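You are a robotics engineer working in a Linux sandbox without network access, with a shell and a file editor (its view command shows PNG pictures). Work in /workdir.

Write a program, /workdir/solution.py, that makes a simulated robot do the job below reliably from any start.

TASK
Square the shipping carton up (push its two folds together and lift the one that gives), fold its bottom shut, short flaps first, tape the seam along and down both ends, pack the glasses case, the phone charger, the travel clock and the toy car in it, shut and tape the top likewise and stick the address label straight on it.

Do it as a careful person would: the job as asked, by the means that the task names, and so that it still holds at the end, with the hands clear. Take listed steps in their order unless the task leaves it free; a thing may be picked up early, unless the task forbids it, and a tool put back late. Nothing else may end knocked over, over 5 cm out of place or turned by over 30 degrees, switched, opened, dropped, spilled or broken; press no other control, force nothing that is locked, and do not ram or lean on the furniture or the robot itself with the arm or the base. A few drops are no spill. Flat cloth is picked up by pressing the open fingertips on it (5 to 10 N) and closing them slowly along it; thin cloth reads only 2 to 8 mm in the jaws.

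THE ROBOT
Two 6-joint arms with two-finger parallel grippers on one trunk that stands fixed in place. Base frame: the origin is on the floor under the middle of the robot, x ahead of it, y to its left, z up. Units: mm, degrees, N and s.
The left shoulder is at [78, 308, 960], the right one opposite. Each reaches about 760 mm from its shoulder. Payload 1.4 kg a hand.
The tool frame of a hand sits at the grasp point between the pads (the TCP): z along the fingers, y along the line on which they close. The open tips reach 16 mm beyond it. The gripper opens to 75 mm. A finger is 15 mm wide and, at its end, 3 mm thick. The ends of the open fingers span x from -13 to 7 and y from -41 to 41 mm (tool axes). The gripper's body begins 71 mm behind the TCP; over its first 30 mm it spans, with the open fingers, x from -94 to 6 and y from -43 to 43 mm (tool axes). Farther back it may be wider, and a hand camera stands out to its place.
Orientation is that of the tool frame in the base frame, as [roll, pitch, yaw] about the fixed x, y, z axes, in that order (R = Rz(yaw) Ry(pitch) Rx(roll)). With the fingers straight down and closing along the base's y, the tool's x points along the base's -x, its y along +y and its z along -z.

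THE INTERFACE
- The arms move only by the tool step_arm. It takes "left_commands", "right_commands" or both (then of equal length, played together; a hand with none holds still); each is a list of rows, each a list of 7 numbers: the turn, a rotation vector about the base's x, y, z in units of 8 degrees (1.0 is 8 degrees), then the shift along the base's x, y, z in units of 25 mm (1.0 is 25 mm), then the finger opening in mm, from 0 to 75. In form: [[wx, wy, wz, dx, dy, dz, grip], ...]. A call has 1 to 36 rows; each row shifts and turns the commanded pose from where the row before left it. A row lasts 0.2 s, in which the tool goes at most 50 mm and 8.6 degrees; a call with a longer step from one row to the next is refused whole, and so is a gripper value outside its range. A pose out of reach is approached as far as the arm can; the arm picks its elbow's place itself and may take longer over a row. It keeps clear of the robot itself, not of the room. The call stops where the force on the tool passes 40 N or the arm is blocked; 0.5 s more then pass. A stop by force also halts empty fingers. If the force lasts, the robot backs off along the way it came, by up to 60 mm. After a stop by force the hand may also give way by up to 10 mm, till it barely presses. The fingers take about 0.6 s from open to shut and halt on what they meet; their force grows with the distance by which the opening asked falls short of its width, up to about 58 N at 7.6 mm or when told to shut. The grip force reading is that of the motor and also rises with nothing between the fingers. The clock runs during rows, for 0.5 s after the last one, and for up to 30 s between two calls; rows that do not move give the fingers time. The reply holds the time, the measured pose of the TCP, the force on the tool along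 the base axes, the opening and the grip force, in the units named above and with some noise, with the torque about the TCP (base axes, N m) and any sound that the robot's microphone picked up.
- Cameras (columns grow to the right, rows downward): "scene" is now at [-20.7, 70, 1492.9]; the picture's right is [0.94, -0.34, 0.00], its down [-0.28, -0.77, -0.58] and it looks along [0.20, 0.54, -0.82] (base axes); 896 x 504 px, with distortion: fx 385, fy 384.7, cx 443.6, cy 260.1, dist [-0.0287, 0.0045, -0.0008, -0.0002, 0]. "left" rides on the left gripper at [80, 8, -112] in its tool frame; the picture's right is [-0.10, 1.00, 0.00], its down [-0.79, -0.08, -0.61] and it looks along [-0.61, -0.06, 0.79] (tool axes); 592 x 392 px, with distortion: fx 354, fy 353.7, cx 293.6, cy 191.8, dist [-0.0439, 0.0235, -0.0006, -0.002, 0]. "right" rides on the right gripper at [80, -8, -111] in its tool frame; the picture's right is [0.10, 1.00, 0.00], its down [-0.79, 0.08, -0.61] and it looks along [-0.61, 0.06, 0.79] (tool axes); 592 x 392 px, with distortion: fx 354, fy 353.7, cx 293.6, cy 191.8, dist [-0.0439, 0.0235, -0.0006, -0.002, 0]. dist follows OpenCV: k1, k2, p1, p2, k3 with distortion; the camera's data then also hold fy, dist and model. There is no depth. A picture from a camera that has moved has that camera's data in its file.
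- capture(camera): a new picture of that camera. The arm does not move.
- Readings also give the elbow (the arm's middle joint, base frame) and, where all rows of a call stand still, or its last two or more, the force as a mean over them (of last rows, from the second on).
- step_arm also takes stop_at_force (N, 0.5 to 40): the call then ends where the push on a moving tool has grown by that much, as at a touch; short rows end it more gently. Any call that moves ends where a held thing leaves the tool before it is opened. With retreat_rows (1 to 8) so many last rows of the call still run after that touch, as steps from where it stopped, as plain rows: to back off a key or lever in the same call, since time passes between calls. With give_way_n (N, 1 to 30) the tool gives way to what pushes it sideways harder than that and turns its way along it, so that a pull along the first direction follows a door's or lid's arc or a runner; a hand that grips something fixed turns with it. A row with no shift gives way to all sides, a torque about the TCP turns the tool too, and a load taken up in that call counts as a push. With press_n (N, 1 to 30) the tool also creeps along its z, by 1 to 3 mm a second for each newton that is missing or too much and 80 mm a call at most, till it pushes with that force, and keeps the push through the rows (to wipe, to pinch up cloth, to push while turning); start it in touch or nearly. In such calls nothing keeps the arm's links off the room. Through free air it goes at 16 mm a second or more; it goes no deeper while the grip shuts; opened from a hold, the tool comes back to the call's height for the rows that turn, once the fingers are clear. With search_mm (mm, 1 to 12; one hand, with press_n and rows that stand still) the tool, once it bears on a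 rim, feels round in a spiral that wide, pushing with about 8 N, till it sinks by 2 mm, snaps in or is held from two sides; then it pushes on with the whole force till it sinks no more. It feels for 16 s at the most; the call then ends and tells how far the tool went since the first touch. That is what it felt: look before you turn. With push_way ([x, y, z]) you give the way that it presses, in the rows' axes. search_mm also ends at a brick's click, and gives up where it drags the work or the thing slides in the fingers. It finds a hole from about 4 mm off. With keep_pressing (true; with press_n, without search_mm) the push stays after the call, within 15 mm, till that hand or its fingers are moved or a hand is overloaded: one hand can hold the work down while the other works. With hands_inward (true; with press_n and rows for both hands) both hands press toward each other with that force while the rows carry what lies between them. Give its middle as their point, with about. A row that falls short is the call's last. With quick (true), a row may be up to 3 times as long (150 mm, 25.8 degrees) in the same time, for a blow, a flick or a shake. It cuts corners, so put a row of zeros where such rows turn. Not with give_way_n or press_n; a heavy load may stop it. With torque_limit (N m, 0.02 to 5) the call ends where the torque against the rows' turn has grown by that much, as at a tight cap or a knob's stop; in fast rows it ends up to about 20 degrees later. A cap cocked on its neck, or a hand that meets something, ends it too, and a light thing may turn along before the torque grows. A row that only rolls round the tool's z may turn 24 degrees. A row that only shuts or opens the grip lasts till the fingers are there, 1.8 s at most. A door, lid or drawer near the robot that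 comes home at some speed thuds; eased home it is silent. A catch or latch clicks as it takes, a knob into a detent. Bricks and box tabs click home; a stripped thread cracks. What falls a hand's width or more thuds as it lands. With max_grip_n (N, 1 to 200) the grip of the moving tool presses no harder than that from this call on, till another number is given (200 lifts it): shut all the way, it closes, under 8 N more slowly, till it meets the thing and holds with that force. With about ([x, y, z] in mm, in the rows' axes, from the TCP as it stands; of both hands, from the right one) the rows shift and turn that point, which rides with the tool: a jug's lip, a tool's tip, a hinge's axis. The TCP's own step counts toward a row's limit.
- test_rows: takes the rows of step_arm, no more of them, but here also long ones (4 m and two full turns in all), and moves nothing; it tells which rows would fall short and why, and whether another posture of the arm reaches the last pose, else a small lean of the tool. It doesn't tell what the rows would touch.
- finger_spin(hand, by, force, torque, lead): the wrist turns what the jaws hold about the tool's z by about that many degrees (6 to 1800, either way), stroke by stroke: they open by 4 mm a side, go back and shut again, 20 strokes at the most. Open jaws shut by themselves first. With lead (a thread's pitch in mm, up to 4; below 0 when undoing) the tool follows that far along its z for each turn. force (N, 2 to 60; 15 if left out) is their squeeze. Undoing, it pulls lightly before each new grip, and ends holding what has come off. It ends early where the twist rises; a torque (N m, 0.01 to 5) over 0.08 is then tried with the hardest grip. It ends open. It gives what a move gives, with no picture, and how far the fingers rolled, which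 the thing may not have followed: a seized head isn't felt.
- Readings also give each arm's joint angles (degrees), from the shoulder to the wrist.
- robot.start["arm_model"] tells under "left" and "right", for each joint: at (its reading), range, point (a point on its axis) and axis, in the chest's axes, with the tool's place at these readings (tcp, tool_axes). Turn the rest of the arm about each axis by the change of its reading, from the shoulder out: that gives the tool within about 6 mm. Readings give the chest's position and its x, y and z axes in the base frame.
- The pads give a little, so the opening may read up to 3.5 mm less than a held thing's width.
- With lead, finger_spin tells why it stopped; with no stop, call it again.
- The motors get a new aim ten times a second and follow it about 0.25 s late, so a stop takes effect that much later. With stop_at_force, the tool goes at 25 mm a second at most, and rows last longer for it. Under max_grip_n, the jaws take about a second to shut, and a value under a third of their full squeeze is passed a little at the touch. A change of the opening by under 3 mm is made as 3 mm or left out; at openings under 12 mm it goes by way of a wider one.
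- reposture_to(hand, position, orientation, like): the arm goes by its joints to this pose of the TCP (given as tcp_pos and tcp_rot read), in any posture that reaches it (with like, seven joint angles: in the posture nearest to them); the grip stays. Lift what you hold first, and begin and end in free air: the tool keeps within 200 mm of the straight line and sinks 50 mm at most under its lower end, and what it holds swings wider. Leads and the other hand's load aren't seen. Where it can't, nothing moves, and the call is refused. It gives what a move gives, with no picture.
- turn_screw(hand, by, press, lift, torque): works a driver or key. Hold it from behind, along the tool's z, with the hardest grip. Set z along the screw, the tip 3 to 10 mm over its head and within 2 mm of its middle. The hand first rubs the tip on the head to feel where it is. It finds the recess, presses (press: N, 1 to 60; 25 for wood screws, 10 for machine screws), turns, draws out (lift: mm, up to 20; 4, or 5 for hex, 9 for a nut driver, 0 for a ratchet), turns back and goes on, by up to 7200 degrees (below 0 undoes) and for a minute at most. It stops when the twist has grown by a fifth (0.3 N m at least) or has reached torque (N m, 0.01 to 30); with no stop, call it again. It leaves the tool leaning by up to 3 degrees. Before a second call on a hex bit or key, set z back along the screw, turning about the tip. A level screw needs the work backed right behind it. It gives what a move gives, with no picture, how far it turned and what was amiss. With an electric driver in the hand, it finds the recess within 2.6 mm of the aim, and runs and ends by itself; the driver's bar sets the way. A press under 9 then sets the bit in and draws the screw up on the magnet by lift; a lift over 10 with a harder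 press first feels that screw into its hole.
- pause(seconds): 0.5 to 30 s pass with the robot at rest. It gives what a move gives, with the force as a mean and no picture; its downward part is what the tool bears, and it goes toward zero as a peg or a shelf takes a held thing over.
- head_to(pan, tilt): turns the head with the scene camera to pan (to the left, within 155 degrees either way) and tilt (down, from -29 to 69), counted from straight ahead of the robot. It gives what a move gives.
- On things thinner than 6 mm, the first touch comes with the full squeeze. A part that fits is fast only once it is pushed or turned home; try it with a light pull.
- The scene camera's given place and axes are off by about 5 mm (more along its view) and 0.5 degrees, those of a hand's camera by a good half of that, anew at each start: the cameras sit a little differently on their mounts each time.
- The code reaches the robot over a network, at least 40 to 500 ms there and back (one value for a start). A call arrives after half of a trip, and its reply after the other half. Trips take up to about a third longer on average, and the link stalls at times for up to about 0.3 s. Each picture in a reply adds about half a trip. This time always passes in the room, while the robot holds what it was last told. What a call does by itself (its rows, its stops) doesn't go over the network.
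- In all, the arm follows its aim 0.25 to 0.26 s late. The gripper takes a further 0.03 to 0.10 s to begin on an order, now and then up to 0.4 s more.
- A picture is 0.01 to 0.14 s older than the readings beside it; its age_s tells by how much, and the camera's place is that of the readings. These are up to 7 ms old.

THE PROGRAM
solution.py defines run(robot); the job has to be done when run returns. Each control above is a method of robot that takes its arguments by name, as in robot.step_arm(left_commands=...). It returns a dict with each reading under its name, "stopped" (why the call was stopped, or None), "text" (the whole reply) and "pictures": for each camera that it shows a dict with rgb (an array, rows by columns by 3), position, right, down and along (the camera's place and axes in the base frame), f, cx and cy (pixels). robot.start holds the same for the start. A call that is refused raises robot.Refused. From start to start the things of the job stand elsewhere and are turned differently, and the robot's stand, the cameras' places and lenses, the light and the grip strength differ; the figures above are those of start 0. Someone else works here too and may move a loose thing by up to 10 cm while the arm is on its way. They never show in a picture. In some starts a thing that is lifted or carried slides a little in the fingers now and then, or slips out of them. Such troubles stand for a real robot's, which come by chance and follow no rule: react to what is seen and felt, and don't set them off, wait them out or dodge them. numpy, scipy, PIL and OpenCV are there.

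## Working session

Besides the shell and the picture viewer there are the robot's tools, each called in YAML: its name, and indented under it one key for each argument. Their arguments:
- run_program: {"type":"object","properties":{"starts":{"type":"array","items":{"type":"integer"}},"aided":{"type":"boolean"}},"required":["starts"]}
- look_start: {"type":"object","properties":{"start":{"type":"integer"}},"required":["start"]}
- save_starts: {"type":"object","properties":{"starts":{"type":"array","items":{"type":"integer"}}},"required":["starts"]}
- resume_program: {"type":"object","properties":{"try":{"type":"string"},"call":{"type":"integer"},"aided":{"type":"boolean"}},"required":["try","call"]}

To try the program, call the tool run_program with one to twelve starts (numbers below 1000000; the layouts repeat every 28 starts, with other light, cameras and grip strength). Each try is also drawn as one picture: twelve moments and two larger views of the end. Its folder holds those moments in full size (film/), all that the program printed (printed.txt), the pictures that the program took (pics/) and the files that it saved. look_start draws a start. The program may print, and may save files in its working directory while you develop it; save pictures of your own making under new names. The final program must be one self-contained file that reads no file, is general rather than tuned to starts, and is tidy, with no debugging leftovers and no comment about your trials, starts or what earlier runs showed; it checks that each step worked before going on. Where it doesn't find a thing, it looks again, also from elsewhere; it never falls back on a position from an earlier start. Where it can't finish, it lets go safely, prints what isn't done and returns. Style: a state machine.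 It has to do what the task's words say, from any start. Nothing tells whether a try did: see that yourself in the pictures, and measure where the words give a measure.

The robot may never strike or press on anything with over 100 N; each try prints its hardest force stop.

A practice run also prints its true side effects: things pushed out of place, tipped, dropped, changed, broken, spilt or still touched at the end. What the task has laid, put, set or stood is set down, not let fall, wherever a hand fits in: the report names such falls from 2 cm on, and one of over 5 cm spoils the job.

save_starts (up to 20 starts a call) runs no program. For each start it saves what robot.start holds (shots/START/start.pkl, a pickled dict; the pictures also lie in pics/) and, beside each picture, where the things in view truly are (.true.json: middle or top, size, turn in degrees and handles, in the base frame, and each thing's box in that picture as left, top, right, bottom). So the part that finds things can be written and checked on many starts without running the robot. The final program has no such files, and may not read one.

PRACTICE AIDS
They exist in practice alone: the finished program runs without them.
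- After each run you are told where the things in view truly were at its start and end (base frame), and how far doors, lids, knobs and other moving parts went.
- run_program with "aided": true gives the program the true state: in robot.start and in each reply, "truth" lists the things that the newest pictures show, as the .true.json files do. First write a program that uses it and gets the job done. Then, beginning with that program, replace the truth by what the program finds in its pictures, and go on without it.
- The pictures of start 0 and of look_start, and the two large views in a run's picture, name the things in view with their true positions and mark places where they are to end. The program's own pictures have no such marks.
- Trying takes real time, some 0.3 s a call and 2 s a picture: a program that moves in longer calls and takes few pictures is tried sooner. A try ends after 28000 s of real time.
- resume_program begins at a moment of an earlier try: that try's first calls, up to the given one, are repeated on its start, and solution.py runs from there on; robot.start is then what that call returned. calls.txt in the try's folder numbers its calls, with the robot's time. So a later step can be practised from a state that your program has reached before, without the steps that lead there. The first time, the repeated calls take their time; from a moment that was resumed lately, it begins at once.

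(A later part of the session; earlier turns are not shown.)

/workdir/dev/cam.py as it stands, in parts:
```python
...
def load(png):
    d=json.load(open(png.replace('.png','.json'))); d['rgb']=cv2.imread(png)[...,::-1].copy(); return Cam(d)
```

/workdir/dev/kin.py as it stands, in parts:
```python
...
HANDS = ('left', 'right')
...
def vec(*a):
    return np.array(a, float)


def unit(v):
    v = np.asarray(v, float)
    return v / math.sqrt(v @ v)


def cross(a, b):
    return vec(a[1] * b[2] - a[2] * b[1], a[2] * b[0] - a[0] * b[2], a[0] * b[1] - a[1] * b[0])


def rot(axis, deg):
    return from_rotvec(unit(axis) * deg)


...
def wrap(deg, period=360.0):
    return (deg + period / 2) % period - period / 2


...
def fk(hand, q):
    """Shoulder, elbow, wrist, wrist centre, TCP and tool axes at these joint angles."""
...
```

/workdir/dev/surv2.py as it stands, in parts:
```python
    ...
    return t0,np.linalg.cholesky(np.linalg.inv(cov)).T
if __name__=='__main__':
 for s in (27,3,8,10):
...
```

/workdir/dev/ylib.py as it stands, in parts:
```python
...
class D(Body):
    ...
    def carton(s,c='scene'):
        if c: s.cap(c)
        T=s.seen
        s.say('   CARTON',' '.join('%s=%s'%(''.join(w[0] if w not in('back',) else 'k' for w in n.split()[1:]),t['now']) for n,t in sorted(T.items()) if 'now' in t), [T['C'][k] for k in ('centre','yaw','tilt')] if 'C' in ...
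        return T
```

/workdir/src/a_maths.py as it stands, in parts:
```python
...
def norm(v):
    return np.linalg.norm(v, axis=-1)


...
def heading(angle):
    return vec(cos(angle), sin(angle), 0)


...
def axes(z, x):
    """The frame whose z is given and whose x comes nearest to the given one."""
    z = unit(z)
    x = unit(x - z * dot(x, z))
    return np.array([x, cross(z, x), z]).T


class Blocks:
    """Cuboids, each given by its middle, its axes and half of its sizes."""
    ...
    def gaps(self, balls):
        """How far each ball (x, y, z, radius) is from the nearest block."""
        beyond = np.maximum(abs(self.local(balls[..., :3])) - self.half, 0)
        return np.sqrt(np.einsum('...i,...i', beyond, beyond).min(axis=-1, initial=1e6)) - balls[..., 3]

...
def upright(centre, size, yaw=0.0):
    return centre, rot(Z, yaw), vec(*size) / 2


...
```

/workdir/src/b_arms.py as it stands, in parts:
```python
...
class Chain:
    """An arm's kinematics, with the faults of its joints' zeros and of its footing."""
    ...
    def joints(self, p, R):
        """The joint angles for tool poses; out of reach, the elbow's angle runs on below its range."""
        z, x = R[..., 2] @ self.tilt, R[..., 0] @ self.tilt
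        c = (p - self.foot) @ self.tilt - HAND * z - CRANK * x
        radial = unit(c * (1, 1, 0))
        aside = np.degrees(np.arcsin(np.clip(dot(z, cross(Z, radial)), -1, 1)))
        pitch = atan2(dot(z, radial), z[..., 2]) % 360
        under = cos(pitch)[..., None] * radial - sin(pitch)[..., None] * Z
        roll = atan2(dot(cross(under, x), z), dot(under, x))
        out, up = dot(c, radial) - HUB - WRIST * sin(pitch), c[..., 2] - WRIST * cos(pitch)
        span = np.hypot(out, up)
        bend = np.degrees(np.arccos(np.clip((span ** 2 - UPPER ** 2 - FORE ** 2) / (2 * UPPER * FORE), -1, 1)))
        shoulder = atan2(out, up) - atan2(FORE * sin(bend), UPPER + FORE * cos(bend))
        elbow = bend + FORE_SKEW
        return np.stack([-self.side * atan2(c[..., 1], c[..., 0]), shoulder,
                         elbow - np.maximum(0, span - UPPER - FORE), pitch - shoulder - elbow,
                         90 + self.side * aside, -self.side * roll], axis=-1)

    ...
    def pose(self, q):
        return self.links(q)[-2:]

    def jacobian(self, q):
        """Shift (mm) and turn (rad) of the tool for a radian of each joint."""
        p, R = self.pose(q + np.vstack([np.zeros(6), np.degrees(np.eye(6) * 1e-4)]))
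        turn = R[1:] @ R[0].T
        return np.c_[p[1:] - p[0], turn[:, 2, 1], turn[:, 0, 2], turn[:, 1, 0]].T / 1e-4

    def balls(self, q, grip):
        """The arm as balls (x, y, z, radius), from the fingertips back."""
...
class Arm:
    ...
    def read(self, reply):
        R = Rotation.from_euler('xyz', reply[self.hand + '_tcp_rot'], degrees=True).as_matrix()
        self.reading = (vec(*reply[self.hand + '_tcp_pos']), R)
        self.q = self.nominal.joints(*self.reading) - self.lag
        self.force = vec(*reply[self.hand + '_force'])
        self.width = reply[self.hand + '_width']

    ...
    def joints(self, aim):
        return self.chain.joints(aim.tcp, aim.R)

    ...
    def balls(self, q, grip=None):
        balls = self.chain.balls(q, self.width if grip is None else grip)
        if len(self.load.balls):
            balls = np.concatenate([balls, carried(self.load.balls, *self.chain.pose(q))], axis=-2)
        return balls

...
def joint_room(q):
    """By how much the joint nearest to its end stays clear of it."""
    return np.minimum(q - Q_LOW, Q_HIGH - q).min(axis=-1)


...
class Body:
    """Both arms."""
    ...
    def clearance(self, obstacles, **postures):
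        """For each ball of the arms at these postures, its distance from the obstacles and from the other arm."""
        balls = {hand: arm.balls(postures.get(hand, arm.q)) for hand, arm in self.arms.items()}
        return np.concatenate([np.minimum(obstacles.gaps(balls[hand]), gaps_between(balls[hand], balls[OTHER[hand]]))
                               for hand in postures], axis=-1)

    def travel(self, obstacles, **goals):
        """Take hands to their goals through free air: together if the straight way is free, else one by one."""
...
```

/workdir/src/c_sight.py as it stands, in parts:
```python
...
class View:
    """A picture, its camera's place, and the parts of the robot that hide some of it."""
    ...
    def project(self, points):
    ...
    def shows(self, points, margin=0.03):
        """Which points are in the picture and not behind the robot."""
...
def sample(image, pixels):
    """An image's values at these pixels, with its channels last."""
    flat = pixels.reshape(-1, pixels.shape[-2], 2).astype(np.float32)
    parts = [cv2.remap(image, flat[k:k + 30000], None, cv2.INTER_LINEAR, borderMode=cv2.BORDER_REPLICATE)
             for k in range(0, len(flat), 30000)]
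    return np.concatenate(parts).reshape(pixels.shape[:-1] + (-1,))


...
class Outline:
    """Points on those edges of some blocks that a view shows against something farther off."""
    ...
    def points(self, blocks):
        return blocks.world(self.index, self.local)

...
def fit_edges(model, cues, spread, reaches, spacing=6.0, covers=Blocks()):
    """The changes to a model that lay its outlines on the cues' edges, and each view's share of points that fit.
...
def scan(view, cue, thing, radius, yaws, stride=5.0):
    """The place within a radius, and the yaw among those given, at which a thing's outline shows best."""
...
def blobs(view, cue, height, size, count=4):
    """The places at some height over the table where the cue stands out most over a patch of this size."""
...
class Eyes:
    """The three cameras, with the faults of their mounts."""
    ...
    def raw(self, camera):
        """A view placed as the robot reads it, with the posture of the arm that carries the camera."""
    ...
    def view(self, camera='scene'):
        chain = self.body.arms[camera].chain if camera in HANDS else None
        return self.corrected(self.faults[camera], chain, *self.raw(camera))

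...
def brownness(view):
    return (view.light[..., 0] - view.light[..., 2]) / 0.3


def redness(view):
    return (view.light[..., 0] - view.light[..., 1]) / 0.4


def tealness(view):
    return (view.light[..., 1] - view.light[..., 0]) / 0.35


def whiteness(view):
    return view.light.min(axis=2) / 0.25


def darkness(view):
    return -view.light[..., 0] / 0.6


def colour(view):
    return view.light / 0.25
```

View /tmp/m.png

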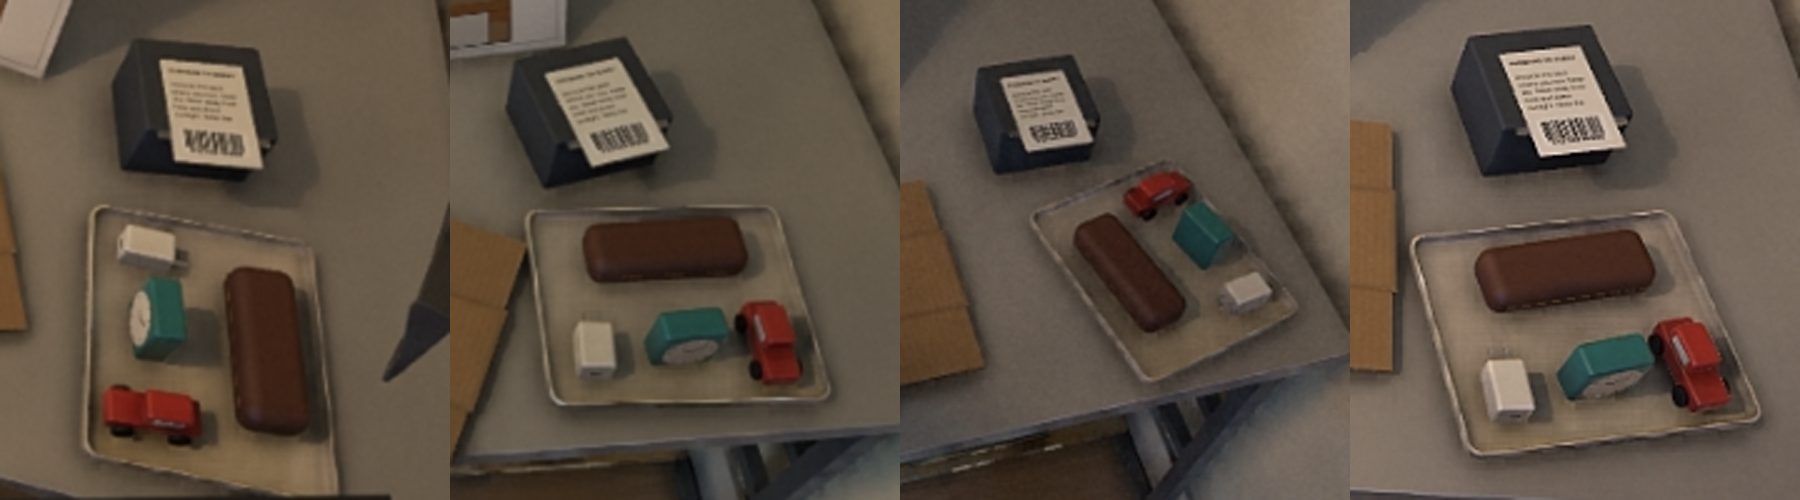

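```bash
cd /workdir; cat > src/d_things.py <<'EOF'
# ---------------------------------------------------------------- the things

LENGTH, WIDTH, BOARD, FLAP, SLOT = 220.0, 150.0, 3.7, 76.0, 6.0
LONG_HINGE, SHORT_HINGE = 50.7, 46.8             # from the middle of the walls
LEAFLET_LEAN = 33.0

SHAPES = {
    'table': Blocks(upright((0, 0, -1), (1200, 820, 2))),
    'leaflet': Blocks((rot(X, -LEAFLET_LEAN) @ Z * 148.5, rot(X, -LEAFLET_LEAN), (210, 1, 148.5))),
    'tray': Blocks(upright((0, 0, 13), (240, 200, 2))),
    'feeder': Blocks(upright((0, 3, 37), (120, 112, 74))),
    'label': Blocks(upright((0, 0, 74.5), (76, 114, 1))),
    'gun': Blocks(upright((-90, -17, 29), (125, 20, 30)),
                  *(upright((35, 8, 29), (108, 21.5, 50), yaw) for yaw in np.arange(0, 180, 22.5))),
    'case': Blocks(upright((0, 0, 22), (145, 54, 22)), upright((0, 0, 22), (133, 42, 36))),
    'charger': Blocks(upright((0, 0, 31), (30, 42, 2))),
    'clock': Blocks(upright((0, 0, 32), (56, 28, 56))),
    'car': Blocks(upright((0, 0, 20), (30, 76, 16)), upright((0, 0, 34), (28, 34, 14))),
}
CUES = {'leaflet': whiteness, 'tray': colour, 'feeder': darkness, 'label': whiteness, 'gun': brownness,
        'case': redness, 'charger': whiteness, 'clock': tealness, 'car': redness}


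@dataclass
class Thing:
    """A rigid thing on the table."""
    name: str
    centre: np.ndarray
    yaw: float = 0.0

    @property
    def R(self):
        return rot(Z, self.yaw)

    @property
    def blocks(self):
        return SHAPES[self.name].placed(self.centre, self.R)

    def point(self, *local):
        return self.centre + self.R @ local

    def moved(self, shift, turn=0.0):
        return replace(self, centre=self.centre + shift, yaw=self.yaw + turn)


@dataclass
class Flap:
    """The hinge of a flap: its middle, the ways along it, into the carton and up the open flap, and its length."""
    hinge: np.ndarray
    along: np.ndarray
    inward: np.ndarray
    up: np.ndarray
    length: float

    def radial(self, angle):
        return self.up * cos(angle) + self.inward * sin(angle)

    def normal(self, angle):
        """The way that the flap's outer face looks."""
        return self.radial(angle - 90)

    def point(self, angle, radius, off=0.0, along=0.0):
        return self.hinge + self.radial(angle) * radius + self.normal(angle) * off + self.along * along


@dataclass
class Carton(Thing):
    """The carton. Its centre is the spot of the table under its middle, and its x runs along its length.

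    Its walls make the angle corner with each other. Its sides count from the end at +x to the left;
    upper and lower hold their flaps' angles. A lying carton's upper flaps point to its -y.
    """
    lying: bool = True
    corner: float = 2.0
    upper: tuple = (0, 0, 0, 0)
    lower: tuple = (0, 0, 0, 0)

    @property
    def frame(self):
        """The middle of the walls, and axes with z toward the upper flaps."""
        if self.lying:
            return self.centre + Z * (BOARD + WIDTH / 2 * sin(self.corner)), self.R @ rot(X, 90)
        return self.centre + Z * (LONG_HINGE + (BOARD / 2 if any(self.lower) else FLAP)), self.R

    def flap(self, side, end=1):
        middle, R = self.frame
        length, width = R[:, 0] * LENGTH, R @ heading(self.corner) * WIDTH
        out, along = ((length, width), (width, -length), (-length, -width), (-width, length))[side]
        inward, up = cross(R[:, 2], unit(along)), R[:, 2] * end
        hinge = middle + out / 2 - inward * BOARD / 2 + up * (LONG_HINGE if side % 2 else SHORT_HINGE)
        return Flap(hinge, unit(along), inward, up, norm(along) - SLOT)

    @property
    def blocks(self):
        blocks = []
        for side in range(4):
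            flaps = self.flap(side), self.flap(side, -1)
            for flap, angle in zip(flaps, (self.upper[side], self.lower[side])):
                blocks.append((flap.point(angle, FLAP / 2), np.c_[flap.along, flap.normal(angle), flap.radial(angle)],
                               (flap.length / 2, BOARD / 2, FLAP / 2)))
            blocks.append(((flaps[0].hinge + flap.hinge) / 2, np.c_[flap.along, flap.inward, flap.up],
                           ((flap.length + SLOT) / 2, BOARD / 2, norm(flaps[0].hinge - flap.hinge) / 2)))
        return Blocks(*blocks)


def on_table(point):
    return vec(point[0], point[1], TABLE_TOP)


def refine(view, thing, cue, reaches=(5, 3, 2), covers=Blocks()):
    """A thing's exact place, from a near guess, and the share of its outline that shows there."""
    def placed(changes):
        return thing.moved(vec(*changes[:2], 0), changes[2])

    spacing = max(3.0, thing.blocks.half.max() / 30)
    changes, shares = fit_edges(lambda changes: [(view, placed(changes).blocks)], [cue], vec(15, 15, 8),
                                reaches, spacing, covers)
    return placed(changes), shares[0]


def search(view, thing, cue, seeds, radius, yaws, stride=5.0):
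    """The best match of a thing near any of the seeds, with its score."""
    score, found = max((scan(view, cue, replace(thing, centre=on_table(seed)), radius, yaws, stride)
                        for seed in seeds), key=lambda match: match[0])
    return score, refine(view, found, cue, (stride + 1, 3, 2))[0]
EOF
cat > dev/all.py <<'EOF'
# the program's sources in one namespace
import glob,sys,pickle,json,time
for _f in sorted(glob.glob('/workdir/src/*.py')): exec(compile(open(_f).read(),_f,'exec'))
np.set_printoptions(precision=1,suppress=True,linewidth=200)
def draw(im,view,blocks,col=(0,255,0),k=1,sp=4):
    o=Outline(view,blocks,sp); P=o.points(blocks)
    for (x,y),s in zip((view.project(P)+.5)*k-.5,view.shows(P)):
        if abs(x)<1e4 and abs(y)<1e4: cv2.circle(im,(round(x),round(y)),0,col if s else (255,0,255),-1)
def big(rgb,k=1): return cv2.resize(np.ascontiguousarray(rgb[...,::-1]),None,fx=k,fy=k,interpolation=cv2.INTER_CUBIC)
def tile(ims,cols,out='/tmp/m.png'):
    ims=list(ims)
    while len(ims)%cols: ims.append(ims[0]*0)
    cv2.imwrite(out,np.vstack([np.hstack(ims[i:i+cols]) for i in range(0,len(ims),cols)]))
TRUE={'tray':'lost property tray','feeder':'label feeder','label':'address label','gun':'red tape gun','case':'glasses case','charger':'phone charger','clock':'travel clock','car':'toy car'}
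EOF
cat > dev/t1.py <<'EOF'
from all import *
import kin
q=vec(30,20,80,40,70,25)
for h in HANDS: print(Chain(h).pose(q)[0]-kin.fk(h,q)[4],abs(Chain(h).pose(q)[1]-kin.fk(h,q)[5]).max(),abs(Chain(h).jacobian(q)-kin.jacobian(h,q)).max(),Chain(h,np.arange(11)/5).joints(*Chain(h,np.arange(11)/5).pose(q)))
ims=[]
for s in (27,3,8,10):
    d=pickle.load(open(f'/workdir/runs/050_start{s}/survey.pkl','rb')); T={t['name']:t for e in d for t in e[1]['truth']}
    c,r,A=d[4]; v=View(r['pictures'][c],np.vstack([Chain(h).balls(A[h][2],75) for h in HANDS])); im=big(r['pictures'][c]['rgb']); t0=time.time(); F={}
    def go(n,th,cue,seeds,*a):
        t=time.time(); sc,f=search(v,th,cue,seeds,*a); F[n]=f; draw(im,v,f.blocks,sp=6); tt=T.get(TRUE.get(n))
        print(s,n,'%.2f %.1fs'%(sc,time.time()-t),*(((f.centre-tt['centre'])[:2],'%.1f'%wrap(f.yaw-tt['yaw'],180)) if tt else (f.centre,f.yaw)))
    go('carton',Carton('carton',NONE),brownness(v),blobs(v,brownness(v),750,300),48,range(0,180,4),8)
    go('gun',Thing('gun',NONE),brownness(v),blobs(v,redness(v),790,110,2),56,range(0,360,8),8)
    go('feeder',Thing('feeder',NONE),darkness(v),blobs(v,darkness(v),780,150,6),48,range(0,180,8),8)
    go('label',Thing('label',NONE),whiteness(v),[F['feeder'].centre],40,range(0,180,6))
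    go('clock',Thing('clock',NONE),tealness(v),blobs(v,tealness(v),780,50,2),15,range(0,180,8),3)
    go('case',Thing('case',NONE),redness(v),[F['clock'].centre],130,range(0,180,6))
    go('car',Thing('car',NONE),redness(v)/2,[F['clock'].centre],130,range(0,180,8))
    go('charger',Thing('charger',NONE),whiteness(v),[F['clock'].centre],130,range(0,180,10))
    go('tray',Thing('tray',NONE),colour(v),[(F['clock'].centre+F['case'].centre)/2],30,range(0,180,2),3)
    go('leaflet',Thing('leaflet',NONE),whiteness(v),[F['carton'].centre+X*250],200,range(-130,-50,3),8)
    ims.append(im)
tile(ims,2)
EOF
sed -i 's/-self.side \* roll\], axis=-1)$/-self.side * roll], axis=-1) - self.zero/' src/b_arms.py; cd dev; python3 t1.py
```

```text
[0. 0. 0.] 1.1102230246251565e-16 0.014697198056914829 [30. 20. 80. 40. 70. 25.]
[ 0. -0.  0.] 1.1102230246251565e-16 0.014697198056914829 [30. 20. 80. 40. 70. 25.]
27 carton 0.83 0.8s [450.2 -48.5 740. ] 92.35825257284708
27 gun 0.81 0.3s [ 1.6 -1.7] -0.0
27 feeder 0.46 0.2s [ -33.3 1032.8] 54.4
27 label 0.43 0.0s [ -18.  1016.3] 70.4
27 clock 0.45 0.0s [-4.4  8.7] 0.4
27 case 0.45 0.2s [-3.7  7.4] -0.2
27 car 0.54 0.1s [-3.2  3.9] -4.4
27 charger 0.86 0.1s [ 0.4 12.7] 0.2
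27 tray 0.72 0.2s [-0.8  6.1] -0.1
27 leaflet 0.71 0.2s [ 702.9 -106.3  740. ] -113.5508760528971
3 carton 0.78 0.8s [442.6  55.5 740. ] 69.15207436460294
3 gun 0.79 0.3s [ 1.8 -2.9] 0.1
3 feeder 0.29 0.2s [-105.3  572.7] 78.7
3 label 0.28 0.0s [-107.2  601.9] 30.6
3 clock 0.57 0.0s [ 0.8 -4.3] 0.0
3 case 0.48 0.2s [1.  1.2] 0.5
3 car 0.67 0.1s [ 6.1 -1.7] 0.8
3 charger 0.86 0.1s [-5.6  1.4] -2.9
3 tray 0.79 0.2s [-10.    0.7] -0.5
3 leaflet 0.61 0.2s [725.8 -15.1 740. ] -80.596581135923
8 carton 0.82 0.8s [491.2 131.8 740. ] 105.0119932140701
8 gun 0.80 0.3s [15.1  3.1] 0.3
8 feeder 0.41 0.2s [-602.8 -141. ] -12.5
8 label 0.21 0.0s [-597.3 -149.4] -37.9
8 clock 0.73 0.0s [ 4.3 -1.4] -0.9
8 case 0.50 0.2s [ 63.8 -31. ] -50.2
8 car 0.66 0.1s [4.8 2.1] 0.2
8 charger 0.86 0.1s [ 5.1 -0.9] -0.4
8 tray 0.76 0.2s [2.5 6.4] -0.6
8 leaflet 0.60 0.2s [716.1 261.6 740. ] -77.62450145418336
10 carton 0.83 0.8s [493.5   0.8 740. ] 85.16553613802995
10 gun 0.80 0.3s [ 2.7 -0.3] -0.3
10 feeder 0.29 0.2s [-58.  575.6] 83.6
10 label 0.43 0.0s [-67.2 549.3] 73.0
10 clock 0.56 0.0s [ 0.1 -4.1] 8.0
10 case 0.47 0.1s [-4.8  1. ] -0.2
10 car 0.61 0.1s [-4.4 -2.5] -1.2
10 charger 0.86 0.1s [-9.5 -0.5] 0.1
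10 tray 0.81 0.2s [-3.   0.8] -0.4
10 leaflet 0.60 0.2s [694.4  73.5 740. ] -96.94573094255374
```

View /tmp/m.png

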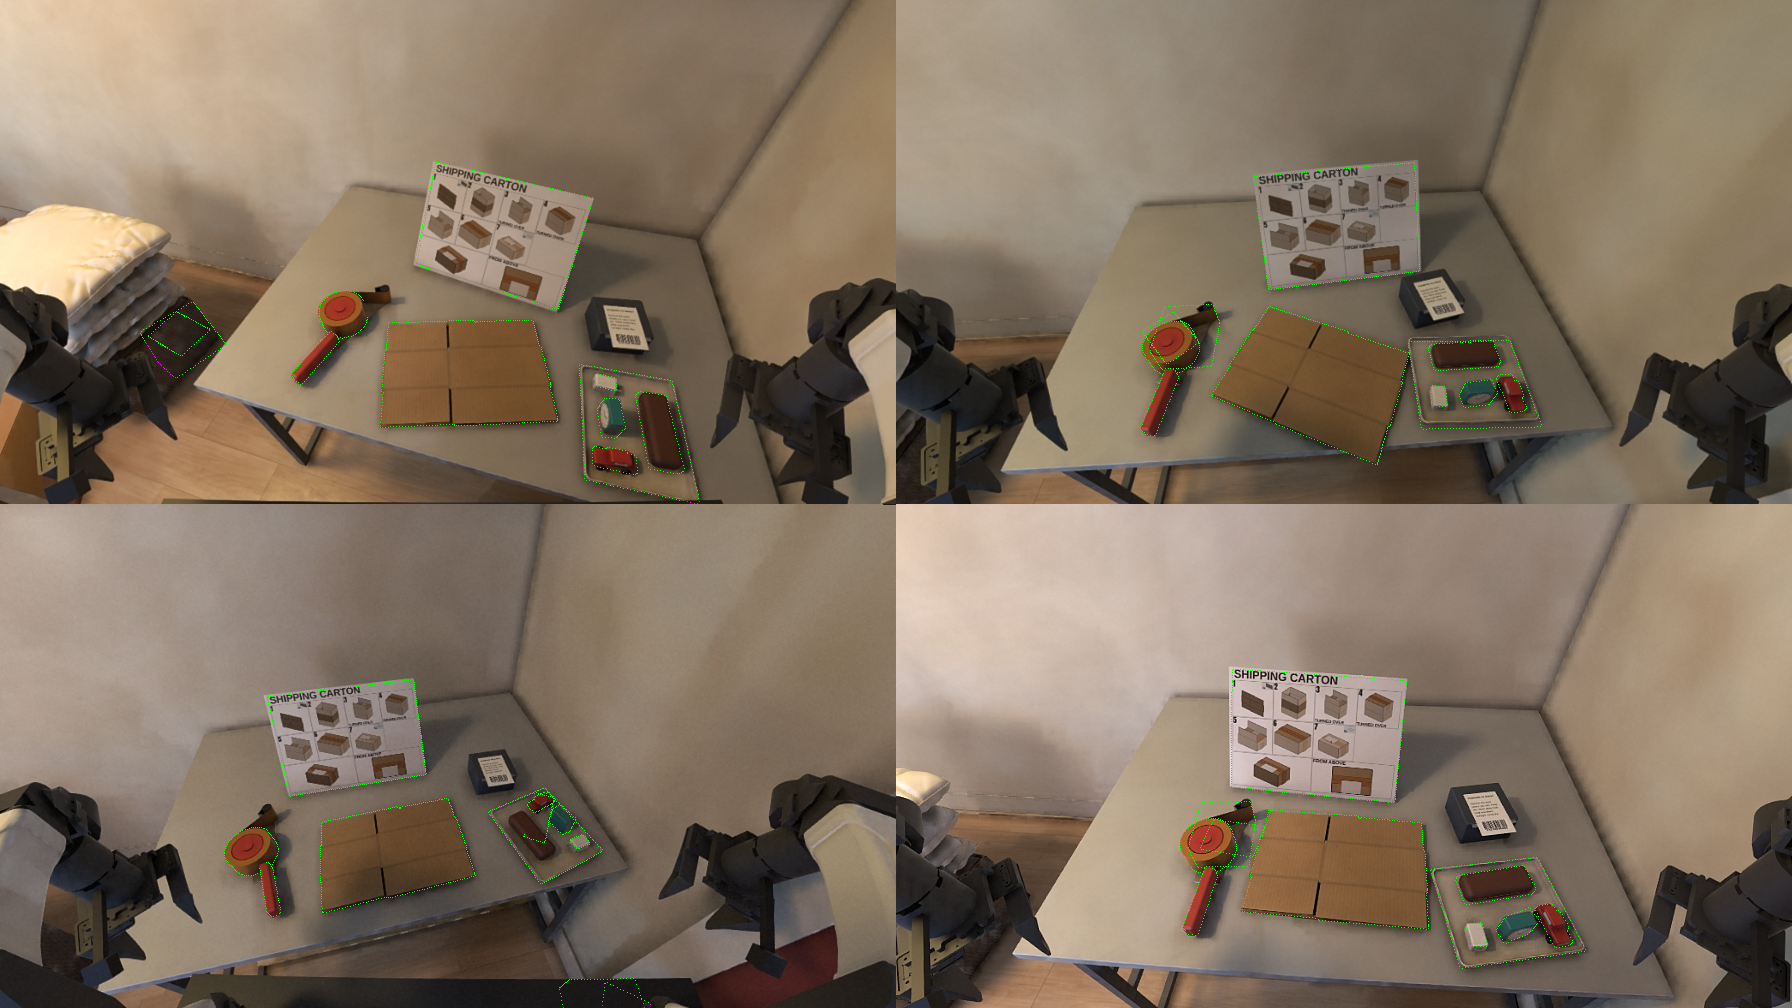

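```bash
cd /workdir; python3 - <<'EOF'
import sys; sys.path.insert(0,'dev')
from all import *
np.set_printoptions(precision=2)
R={}
for s in range(28):
    st=pickle.load(open(f'shots/{s}/start.pkl','rb')); T={t['name']:t for t in json.load(open(f'shots/{s}/pics/000_scene.true.json'))['things']}
    arms=[Arm(h,st) for h in HANDS]; v=View(st['pictures']['scene'],np.vstack([a.balls(a.q) for a in arms])); L=v.light
    f=np.dstack([L[...,0]-L[...,1],L[...,1]-L[...,2],L[...,1]]); m=np.median(f.reshape(-1,3),0); R.setdefault('median',[]).append(m)
    for n,tn in list(TRUE.items())+[('card','shipping carton back wall')]:
        if tn in T:
            P=vec(*T[tn]['centre'][:2],T[tn].get('foot_top_z',[0,752])[1]-2)
            if n=='gun': P=P+rot(Z,T[tn]['yaw'])@vec(-90,-17,-14)
            if v.shows(P[None])[0]: R.setdefault(n,[]).append(sample(f,v.project(P[None]))[0]-m)
    if s<28: print(s,st['head pan, tilt'],arms[0].q.round(),arms[1].q.round(),st['pictures']['scene']['f']) if s%4==0 else 0
for n,a in R.items(): print(n,len(a),np.percentile(a,[10,50,90],axis=0).T.ravel())
for q in (PARKED,PARKED_INWARD):
    c=Chain('right'); B=c.balls(q,75); print(c.pose(q)[0],TRUNK.gaps(B).min(),(B[:,:3]-B[:,3:]).min(0),(B[:,:3]+B[:,3:]).max(0))
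EOF
```

```text
0 [70.2, 54.8] [-23.  11.  92.  77.  90. -23.] [52. 32. 67. 80. 90. 52.] 385.0
4 [4.1, 48.5] [13. 18. 88. 74. 90. 13.] [46. 20. 85. 74. 90. 45.] 371.3
8 [9.7, 49.3] [30. 13. 85. 82. 89. 29.] [29. 13. 87. 80. 89. 29.] 328.7
12 [-16.8, 56.9] [49. 26. 76. 77. 90. 49.] [ 6. 17. 89. 73. 89.  6.] 430.4
16 [2.5, 57.4] [26.  7. 90. 83. 90. 26.] [45. 19. 87. 74. 90. 45.] 384.4
20 [-19.1, 55.2] [48. 24. 73. 83. 90. 47.] [14. 10. 87. 83. 90. 14.] 419.6
24 [10.9, 54.2] [14. 10. 87. 83. 90. 14.] [44. 17. 89. 74. 90. 44.] 368.6
median 28 [0.08 0.11 0.17 0.11 0.14 0.17 4.51 4.69 4.83]
tray 11 [-0.02  0.03  0.07  0.01  0.08  0.12 -0.74 -0.4  -0.22]
feeder 2 [-0.01  0.    0.01  0.01  0.03  0.05  0.12  0.21  0.3 ]
label 8 [-0.01 -0.    0.01  0.02  0.04  0.05  0.25  0.3   0.4 ]
case 10 [ 0.3   0.35  0.38  0.15  0.18  0.23 -1.23 -1.06 -0.91]
charger 15 [-0.03  0.    0.02 -0.03  0.01  0.05 -0.03  0.1   0.29]
clock 11 [-0.62 -0.58 -0.47 -0.09 -0.05 -0.03 -0.86 -0.56 -0.48]
car 8 [ 0.78  0.85  0.93  0.05  0.07  0.11 -1.17 -1.11 -0.99]
card 21 [ 0.2   0.22  0.23  0.32  0.34  0.36 -0.37 -0.27 -0.21]
gun 1 [ 0.79  0.79  0.79  0.09  0.09  0.09 -0.54 -0.54 -0.54]
[ 214.08 -313.48 1039.9 ] 137.3153532995459 [ -93.57 -382.87 1023.82] [ 302.1  -248.24 1324.13]
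[ 137.34 -166.05 1039.9 ] 84.75000262393951 [ -38.   -438.99 1023.82] [ 224.55  -74.93 1324.13]
```

```bash
cd /workdir; head -8 runs/050_start3/calls.txt; python3 - <<'EOF'
s=open('src/c_sight.py').read()
a=s.index('def redness'); b=s.index('def whiteness')
s=s[:a]+'''def red_tint(view):
    tint = view.light[..., 0] - view.light[..., 1]
    return tint - np.median(tint)


def redness(view):
    return np.clip(red_tint(view) - 0.25, 0, 0.5) / 0.35


def leather(view):
    tint = cv2.GaussianBlur(red_tint(view), (0, 0), 1)
    near_red = cv2.dilate((tint > 0.6).astype(np.float32), np.ones((7, 7)))
    return np.clip(tint, 0, 0.3) / 0.2 * (1 - near_red)


def tealness(view):
    return np.clip(-red_tint(view), 0, 0.5) / 0.3


'''+s[b:]
open('src/c_sight.py','w').write(s)
s=open('src/d_things.py').read()
a=s.index('CUES ='); b=s.index('@dataclass')
s=s[:a]+'''CUES = {'carton': brownness, 'table': colour, 'leaflet': whiteness, 'tray': colour, 'feeder': darkness,
        'label': whiteness, 'gun': brownness, 'case': leather, 'charger': whiteness, 'clock': tealness, 'car': redness}
GOODS = ('case', 'car', 'clock', 'charger')


'''+s[b:]
s+='''

def survey(view):
    """All things on the table as one view shows them, each with the score of its match."""
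    found = {}

    def find(thing, seeds, radius, yaws, stride):
        found[thing.name] = search(view, thing, CUES[thing.name](view), seeds, radius, yaws, stride)
        return found[thing.name][1]

    carton = find(Carton('carton', NONE), blobs(view, brownness(view), 750, 300), 48, range(0, 180, 4), 8)
    find(Thing('gun', NONE), blobs(view, redness(view), 790, 110, 3), 56, range(0, 360, 8), 8)
    clock = find(Thing('clock', NONE), blobs(view, tealness(view), 780, 50, 3), 15, range(0, 180, 8), 3)
    case = find(Thing('case', NONE), [clock.centre], 160, range(0, 180, 6), 5)
    find(Thing('car', NONE), [clock.centre], 160, range(0, 180, 8), 4)
    tray = find(Thing('tray', NONE), [(clock.centre + case.centre) / 2], 45, range(0, 180, 2), 3)
    find(Thing('charger', NONE), [tray.centre], 110, range(0, 180, 10), 4)
    print_closed = cv2.morphologyEx(whiteness(view), cv2.MORPH_CLOSE, np.ones((5, 5)))
    label = find(Thing('label', NONE), blobs(view, print_closed, 815, 80, 12), 20, range(0, 180, 5), 4)
    find(Thing('feeder', NONE), [label.centre], 36, [label.yaw, label.yaw - 180], 4)
    leaflet = find(Thing('leaflet', NONE), [carton.centre + X * 200], 320, range(-150, -30, 3), 8)
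    find(Thing('table', NONE), [leaflet.centre], 120, leaflet.yaw + np.arange(-15, 15), 6)
    found['carton'] = found['carton'][0], min((carton, carton.moved(NONE, -180)), key=lambda c: slot_light(view, c))
    return found


def slot_light(view, carton):
    """How light a view is where a flat carton has its two dark slots."""
    slots = [carton.flap(1, end).point(0, radius, BOARD / 2, LENGTH / 2 + aside)
             for end in (1, -1) for radius in range(10, 70, 5) for aside in range(-6, 7)]
    return sample(whiteness(view), view.project(np.array(slots))).reshape(-1, 13).min(axis=1).mean()
'''
open('src/d_things.py','w').write(s)
EOF
cat > src/e_job.py <<'EOF'
# ---------------------------------------------------------------- the job

TABLE = Blocks(upright((500, 0, TABLE_TOP - 100), (3000, 3000, 200)))
CAMERA_AT = vec(80, 0, -112)                     # in the tool's axes
CLEAR_SIGHT = unit(vec(-0.38, 0, 0.92))          # where a hand camera looks past the fingers


class Job:
    """The state machine. Each state looks, acts, checks what came of it and returns the next state."""

    def __init__(self, robot):
        self.robot = robot
        self.body = Body(robot)
        self.eyes = Eyes(robot, self.body)
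        self.things = {}

    def obstacles(self, *spared):
        return sum((thing.blocks for name, thing in self.things.items() if name not in spared), TABLE + TRUNK)

    def park(self, *hands, posture=PARKED):
        self.body.travel(self.obstacles(), **{hand: self.body.arms[hand].posture(posture) for hand in hands or HANDS})

    def viewpoints(self, hand, target, distances, tilt):
        """Free postures in which a hand's camera looks at a point."""
        arm, rng, postures = self.body.arms[hand], np.random.default_rng(0), []
        for _ in range(500):
            R = rot(heading(rng.uniform(0, 360)), rng.uniform(0, tilt)) @ axes(-Z, heading(rng.uniform(0, 360)))
            R = R @ axes(CLEAR_SIGHT, X).T
            postures.append(arm.joints(Aim(target, R, CAMERA_AT + CLEAR_SIGHT * rng.uniform(*distances))))
        postures = np.array(postures)
        free = self.body.clearance(self.obstacles(), **{hand: postures}).min(axis=1) > 40
        return postures[free & (joint_room(postures) > 8)]

    def look_round(self):
        self.robot.head_to(pan=self.robot.start['head pan, tilt'][0], tilt=52)
        views = []
        for posture in (PARKED_INWARD, PARKED):
            self.park(posture=posture)
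            views.append(self.eyes.view())
        other, view = views
        hidden = view.hidden()
        view.light[hidden], view.screens = other.light[hidden], view.screens[:0]
        self.things = {name: thing for name, (score, thing) in survey(view).items()}
        return self.calibrate

    def calibrate(self):
        carton, shots = self.things['carton'], [('scene', self.eyes.raw('scene'))]
        for hand in HANDS:
            postures, chosen = self.viewpoints(hand, carton.centre, (250, 370), 45), []
            for _ in range(7):
                unlike = [norm((postures - q) * (1, 1, 1, 1, 1.5, 0.6)) for q in chosen or [postures.mean(axis=0)]]
                chosen.append(postures[np.min(unlike, axis=0).argmax()])
            for q in sorted(chosen, key=lambda q: q[5]):
                self.body.travel(self.obstacles(), **{hand: self.body.arms[hand].posture(q)})
                shots.append((hand, self.eyes.raw(hand)))
            self.park(hand)
        self.things['carton'], shares = self.eyes.calibrate(shots, carton)
        return None
EOF
cat > dev/t1.py <<'EOF'
from all import *
def report(s,F,T):
    out=[]
    for n,(sc,f) in F.items():
        tt=T.get(TRUE.get(n)); out.append('%s %.2f'%(n[:4],sc)+(' (%.0f %.0f %.0f)'%(*(f.centre-tt['centre'])[:2],wrap(f.yaw-tt['yaw'],180)) if tt else ' %.0f'%f.yaw if n=='carton' else ''))
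    print(s,*out)
if __name__=='__main__':
  ims=[]
  for s in (27,3,8,10):
    d=pickle.load(open(f'/workdir/runs/050_start{s}/survey.pkl','rb')); T={t['name']:t for e in d for t in e[1]['truth']}
    c,r,A=d[0]; v=View(r['pictures'][c],np.vstack([Chain(h).balls(A[h][2],75) for h in HANDS])); im=big(r['pictures'][c]['rgb'])
    F=survey(v); report(s,F,T); [draw(im,v,f.blocks,sp=6) for _,f in F.values()]; im[v.hidden()]//=2; ims.append(im)
  tile(ims,2)
EOF
cd dev; time python3 t1.py
```

```text
1 4.4 s step_arm
2 4.5 s capture
3 5.6 s head_to
4 5.7 s capture
5 7.1 s head_to
6 7.1 s capture
7 8.8 s head_to
8 8.9 s capture
27 cart 0.84 -87 gun 0.80 (-1 -2 0) cloc 0.49 (-3 8 -1) case 0.72 (-4 6 -3) car 0.68 (-0 4 3) tray 0.76 (-12 9 0) char 0.85 (1 14 -1) labe 0.86 (-1 5 -1) feed 0.70 (9 2 -1) leaf 0.75 tabl 0.76
3 cart 0.83 -111 gun 0.80 (1 -2 0) cloc 0.56 (1 -4 -0) case 0.74 (1 2 0) car 0.76 (6 -1 -0) tray 0.78 (2 2 -1) char 0.86 (-5 3 -2) labe 0.86 (3 1 1) feed 0.71 (13 2 -0) leaf 0.62 tabl 0.73
8 cart 0.84 -75 gun 0.80 (14 4 0) cloc 0.75 (2 2 -2) case 0.69 (5 9 -1) car 0.78 (4 4 4) tray 0.78 (-9 3 -0) char 0.86 (3 0 -2) labe 0.86 (2 2 -1) feed 0.73 (14 4 -3) leaf 0.63 tabl 0.71
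10 cart 0.83 -95 gun 0.82 (4 -1 -0) cloc 0.59 (-3 -1 7) case 0.74 (-3 1 0) car 0.77 (2 -1 -2) tray 0.81 (-2 1 -0) char 0.86 (-8 -0 0) labe 0.86 (-1 -2 -0) feed 0.75 (3 -2 -0) leaf 0.63 tabl 0.75
real	0m15.200s
user	0m15.634s
sys	0m0.441s
```

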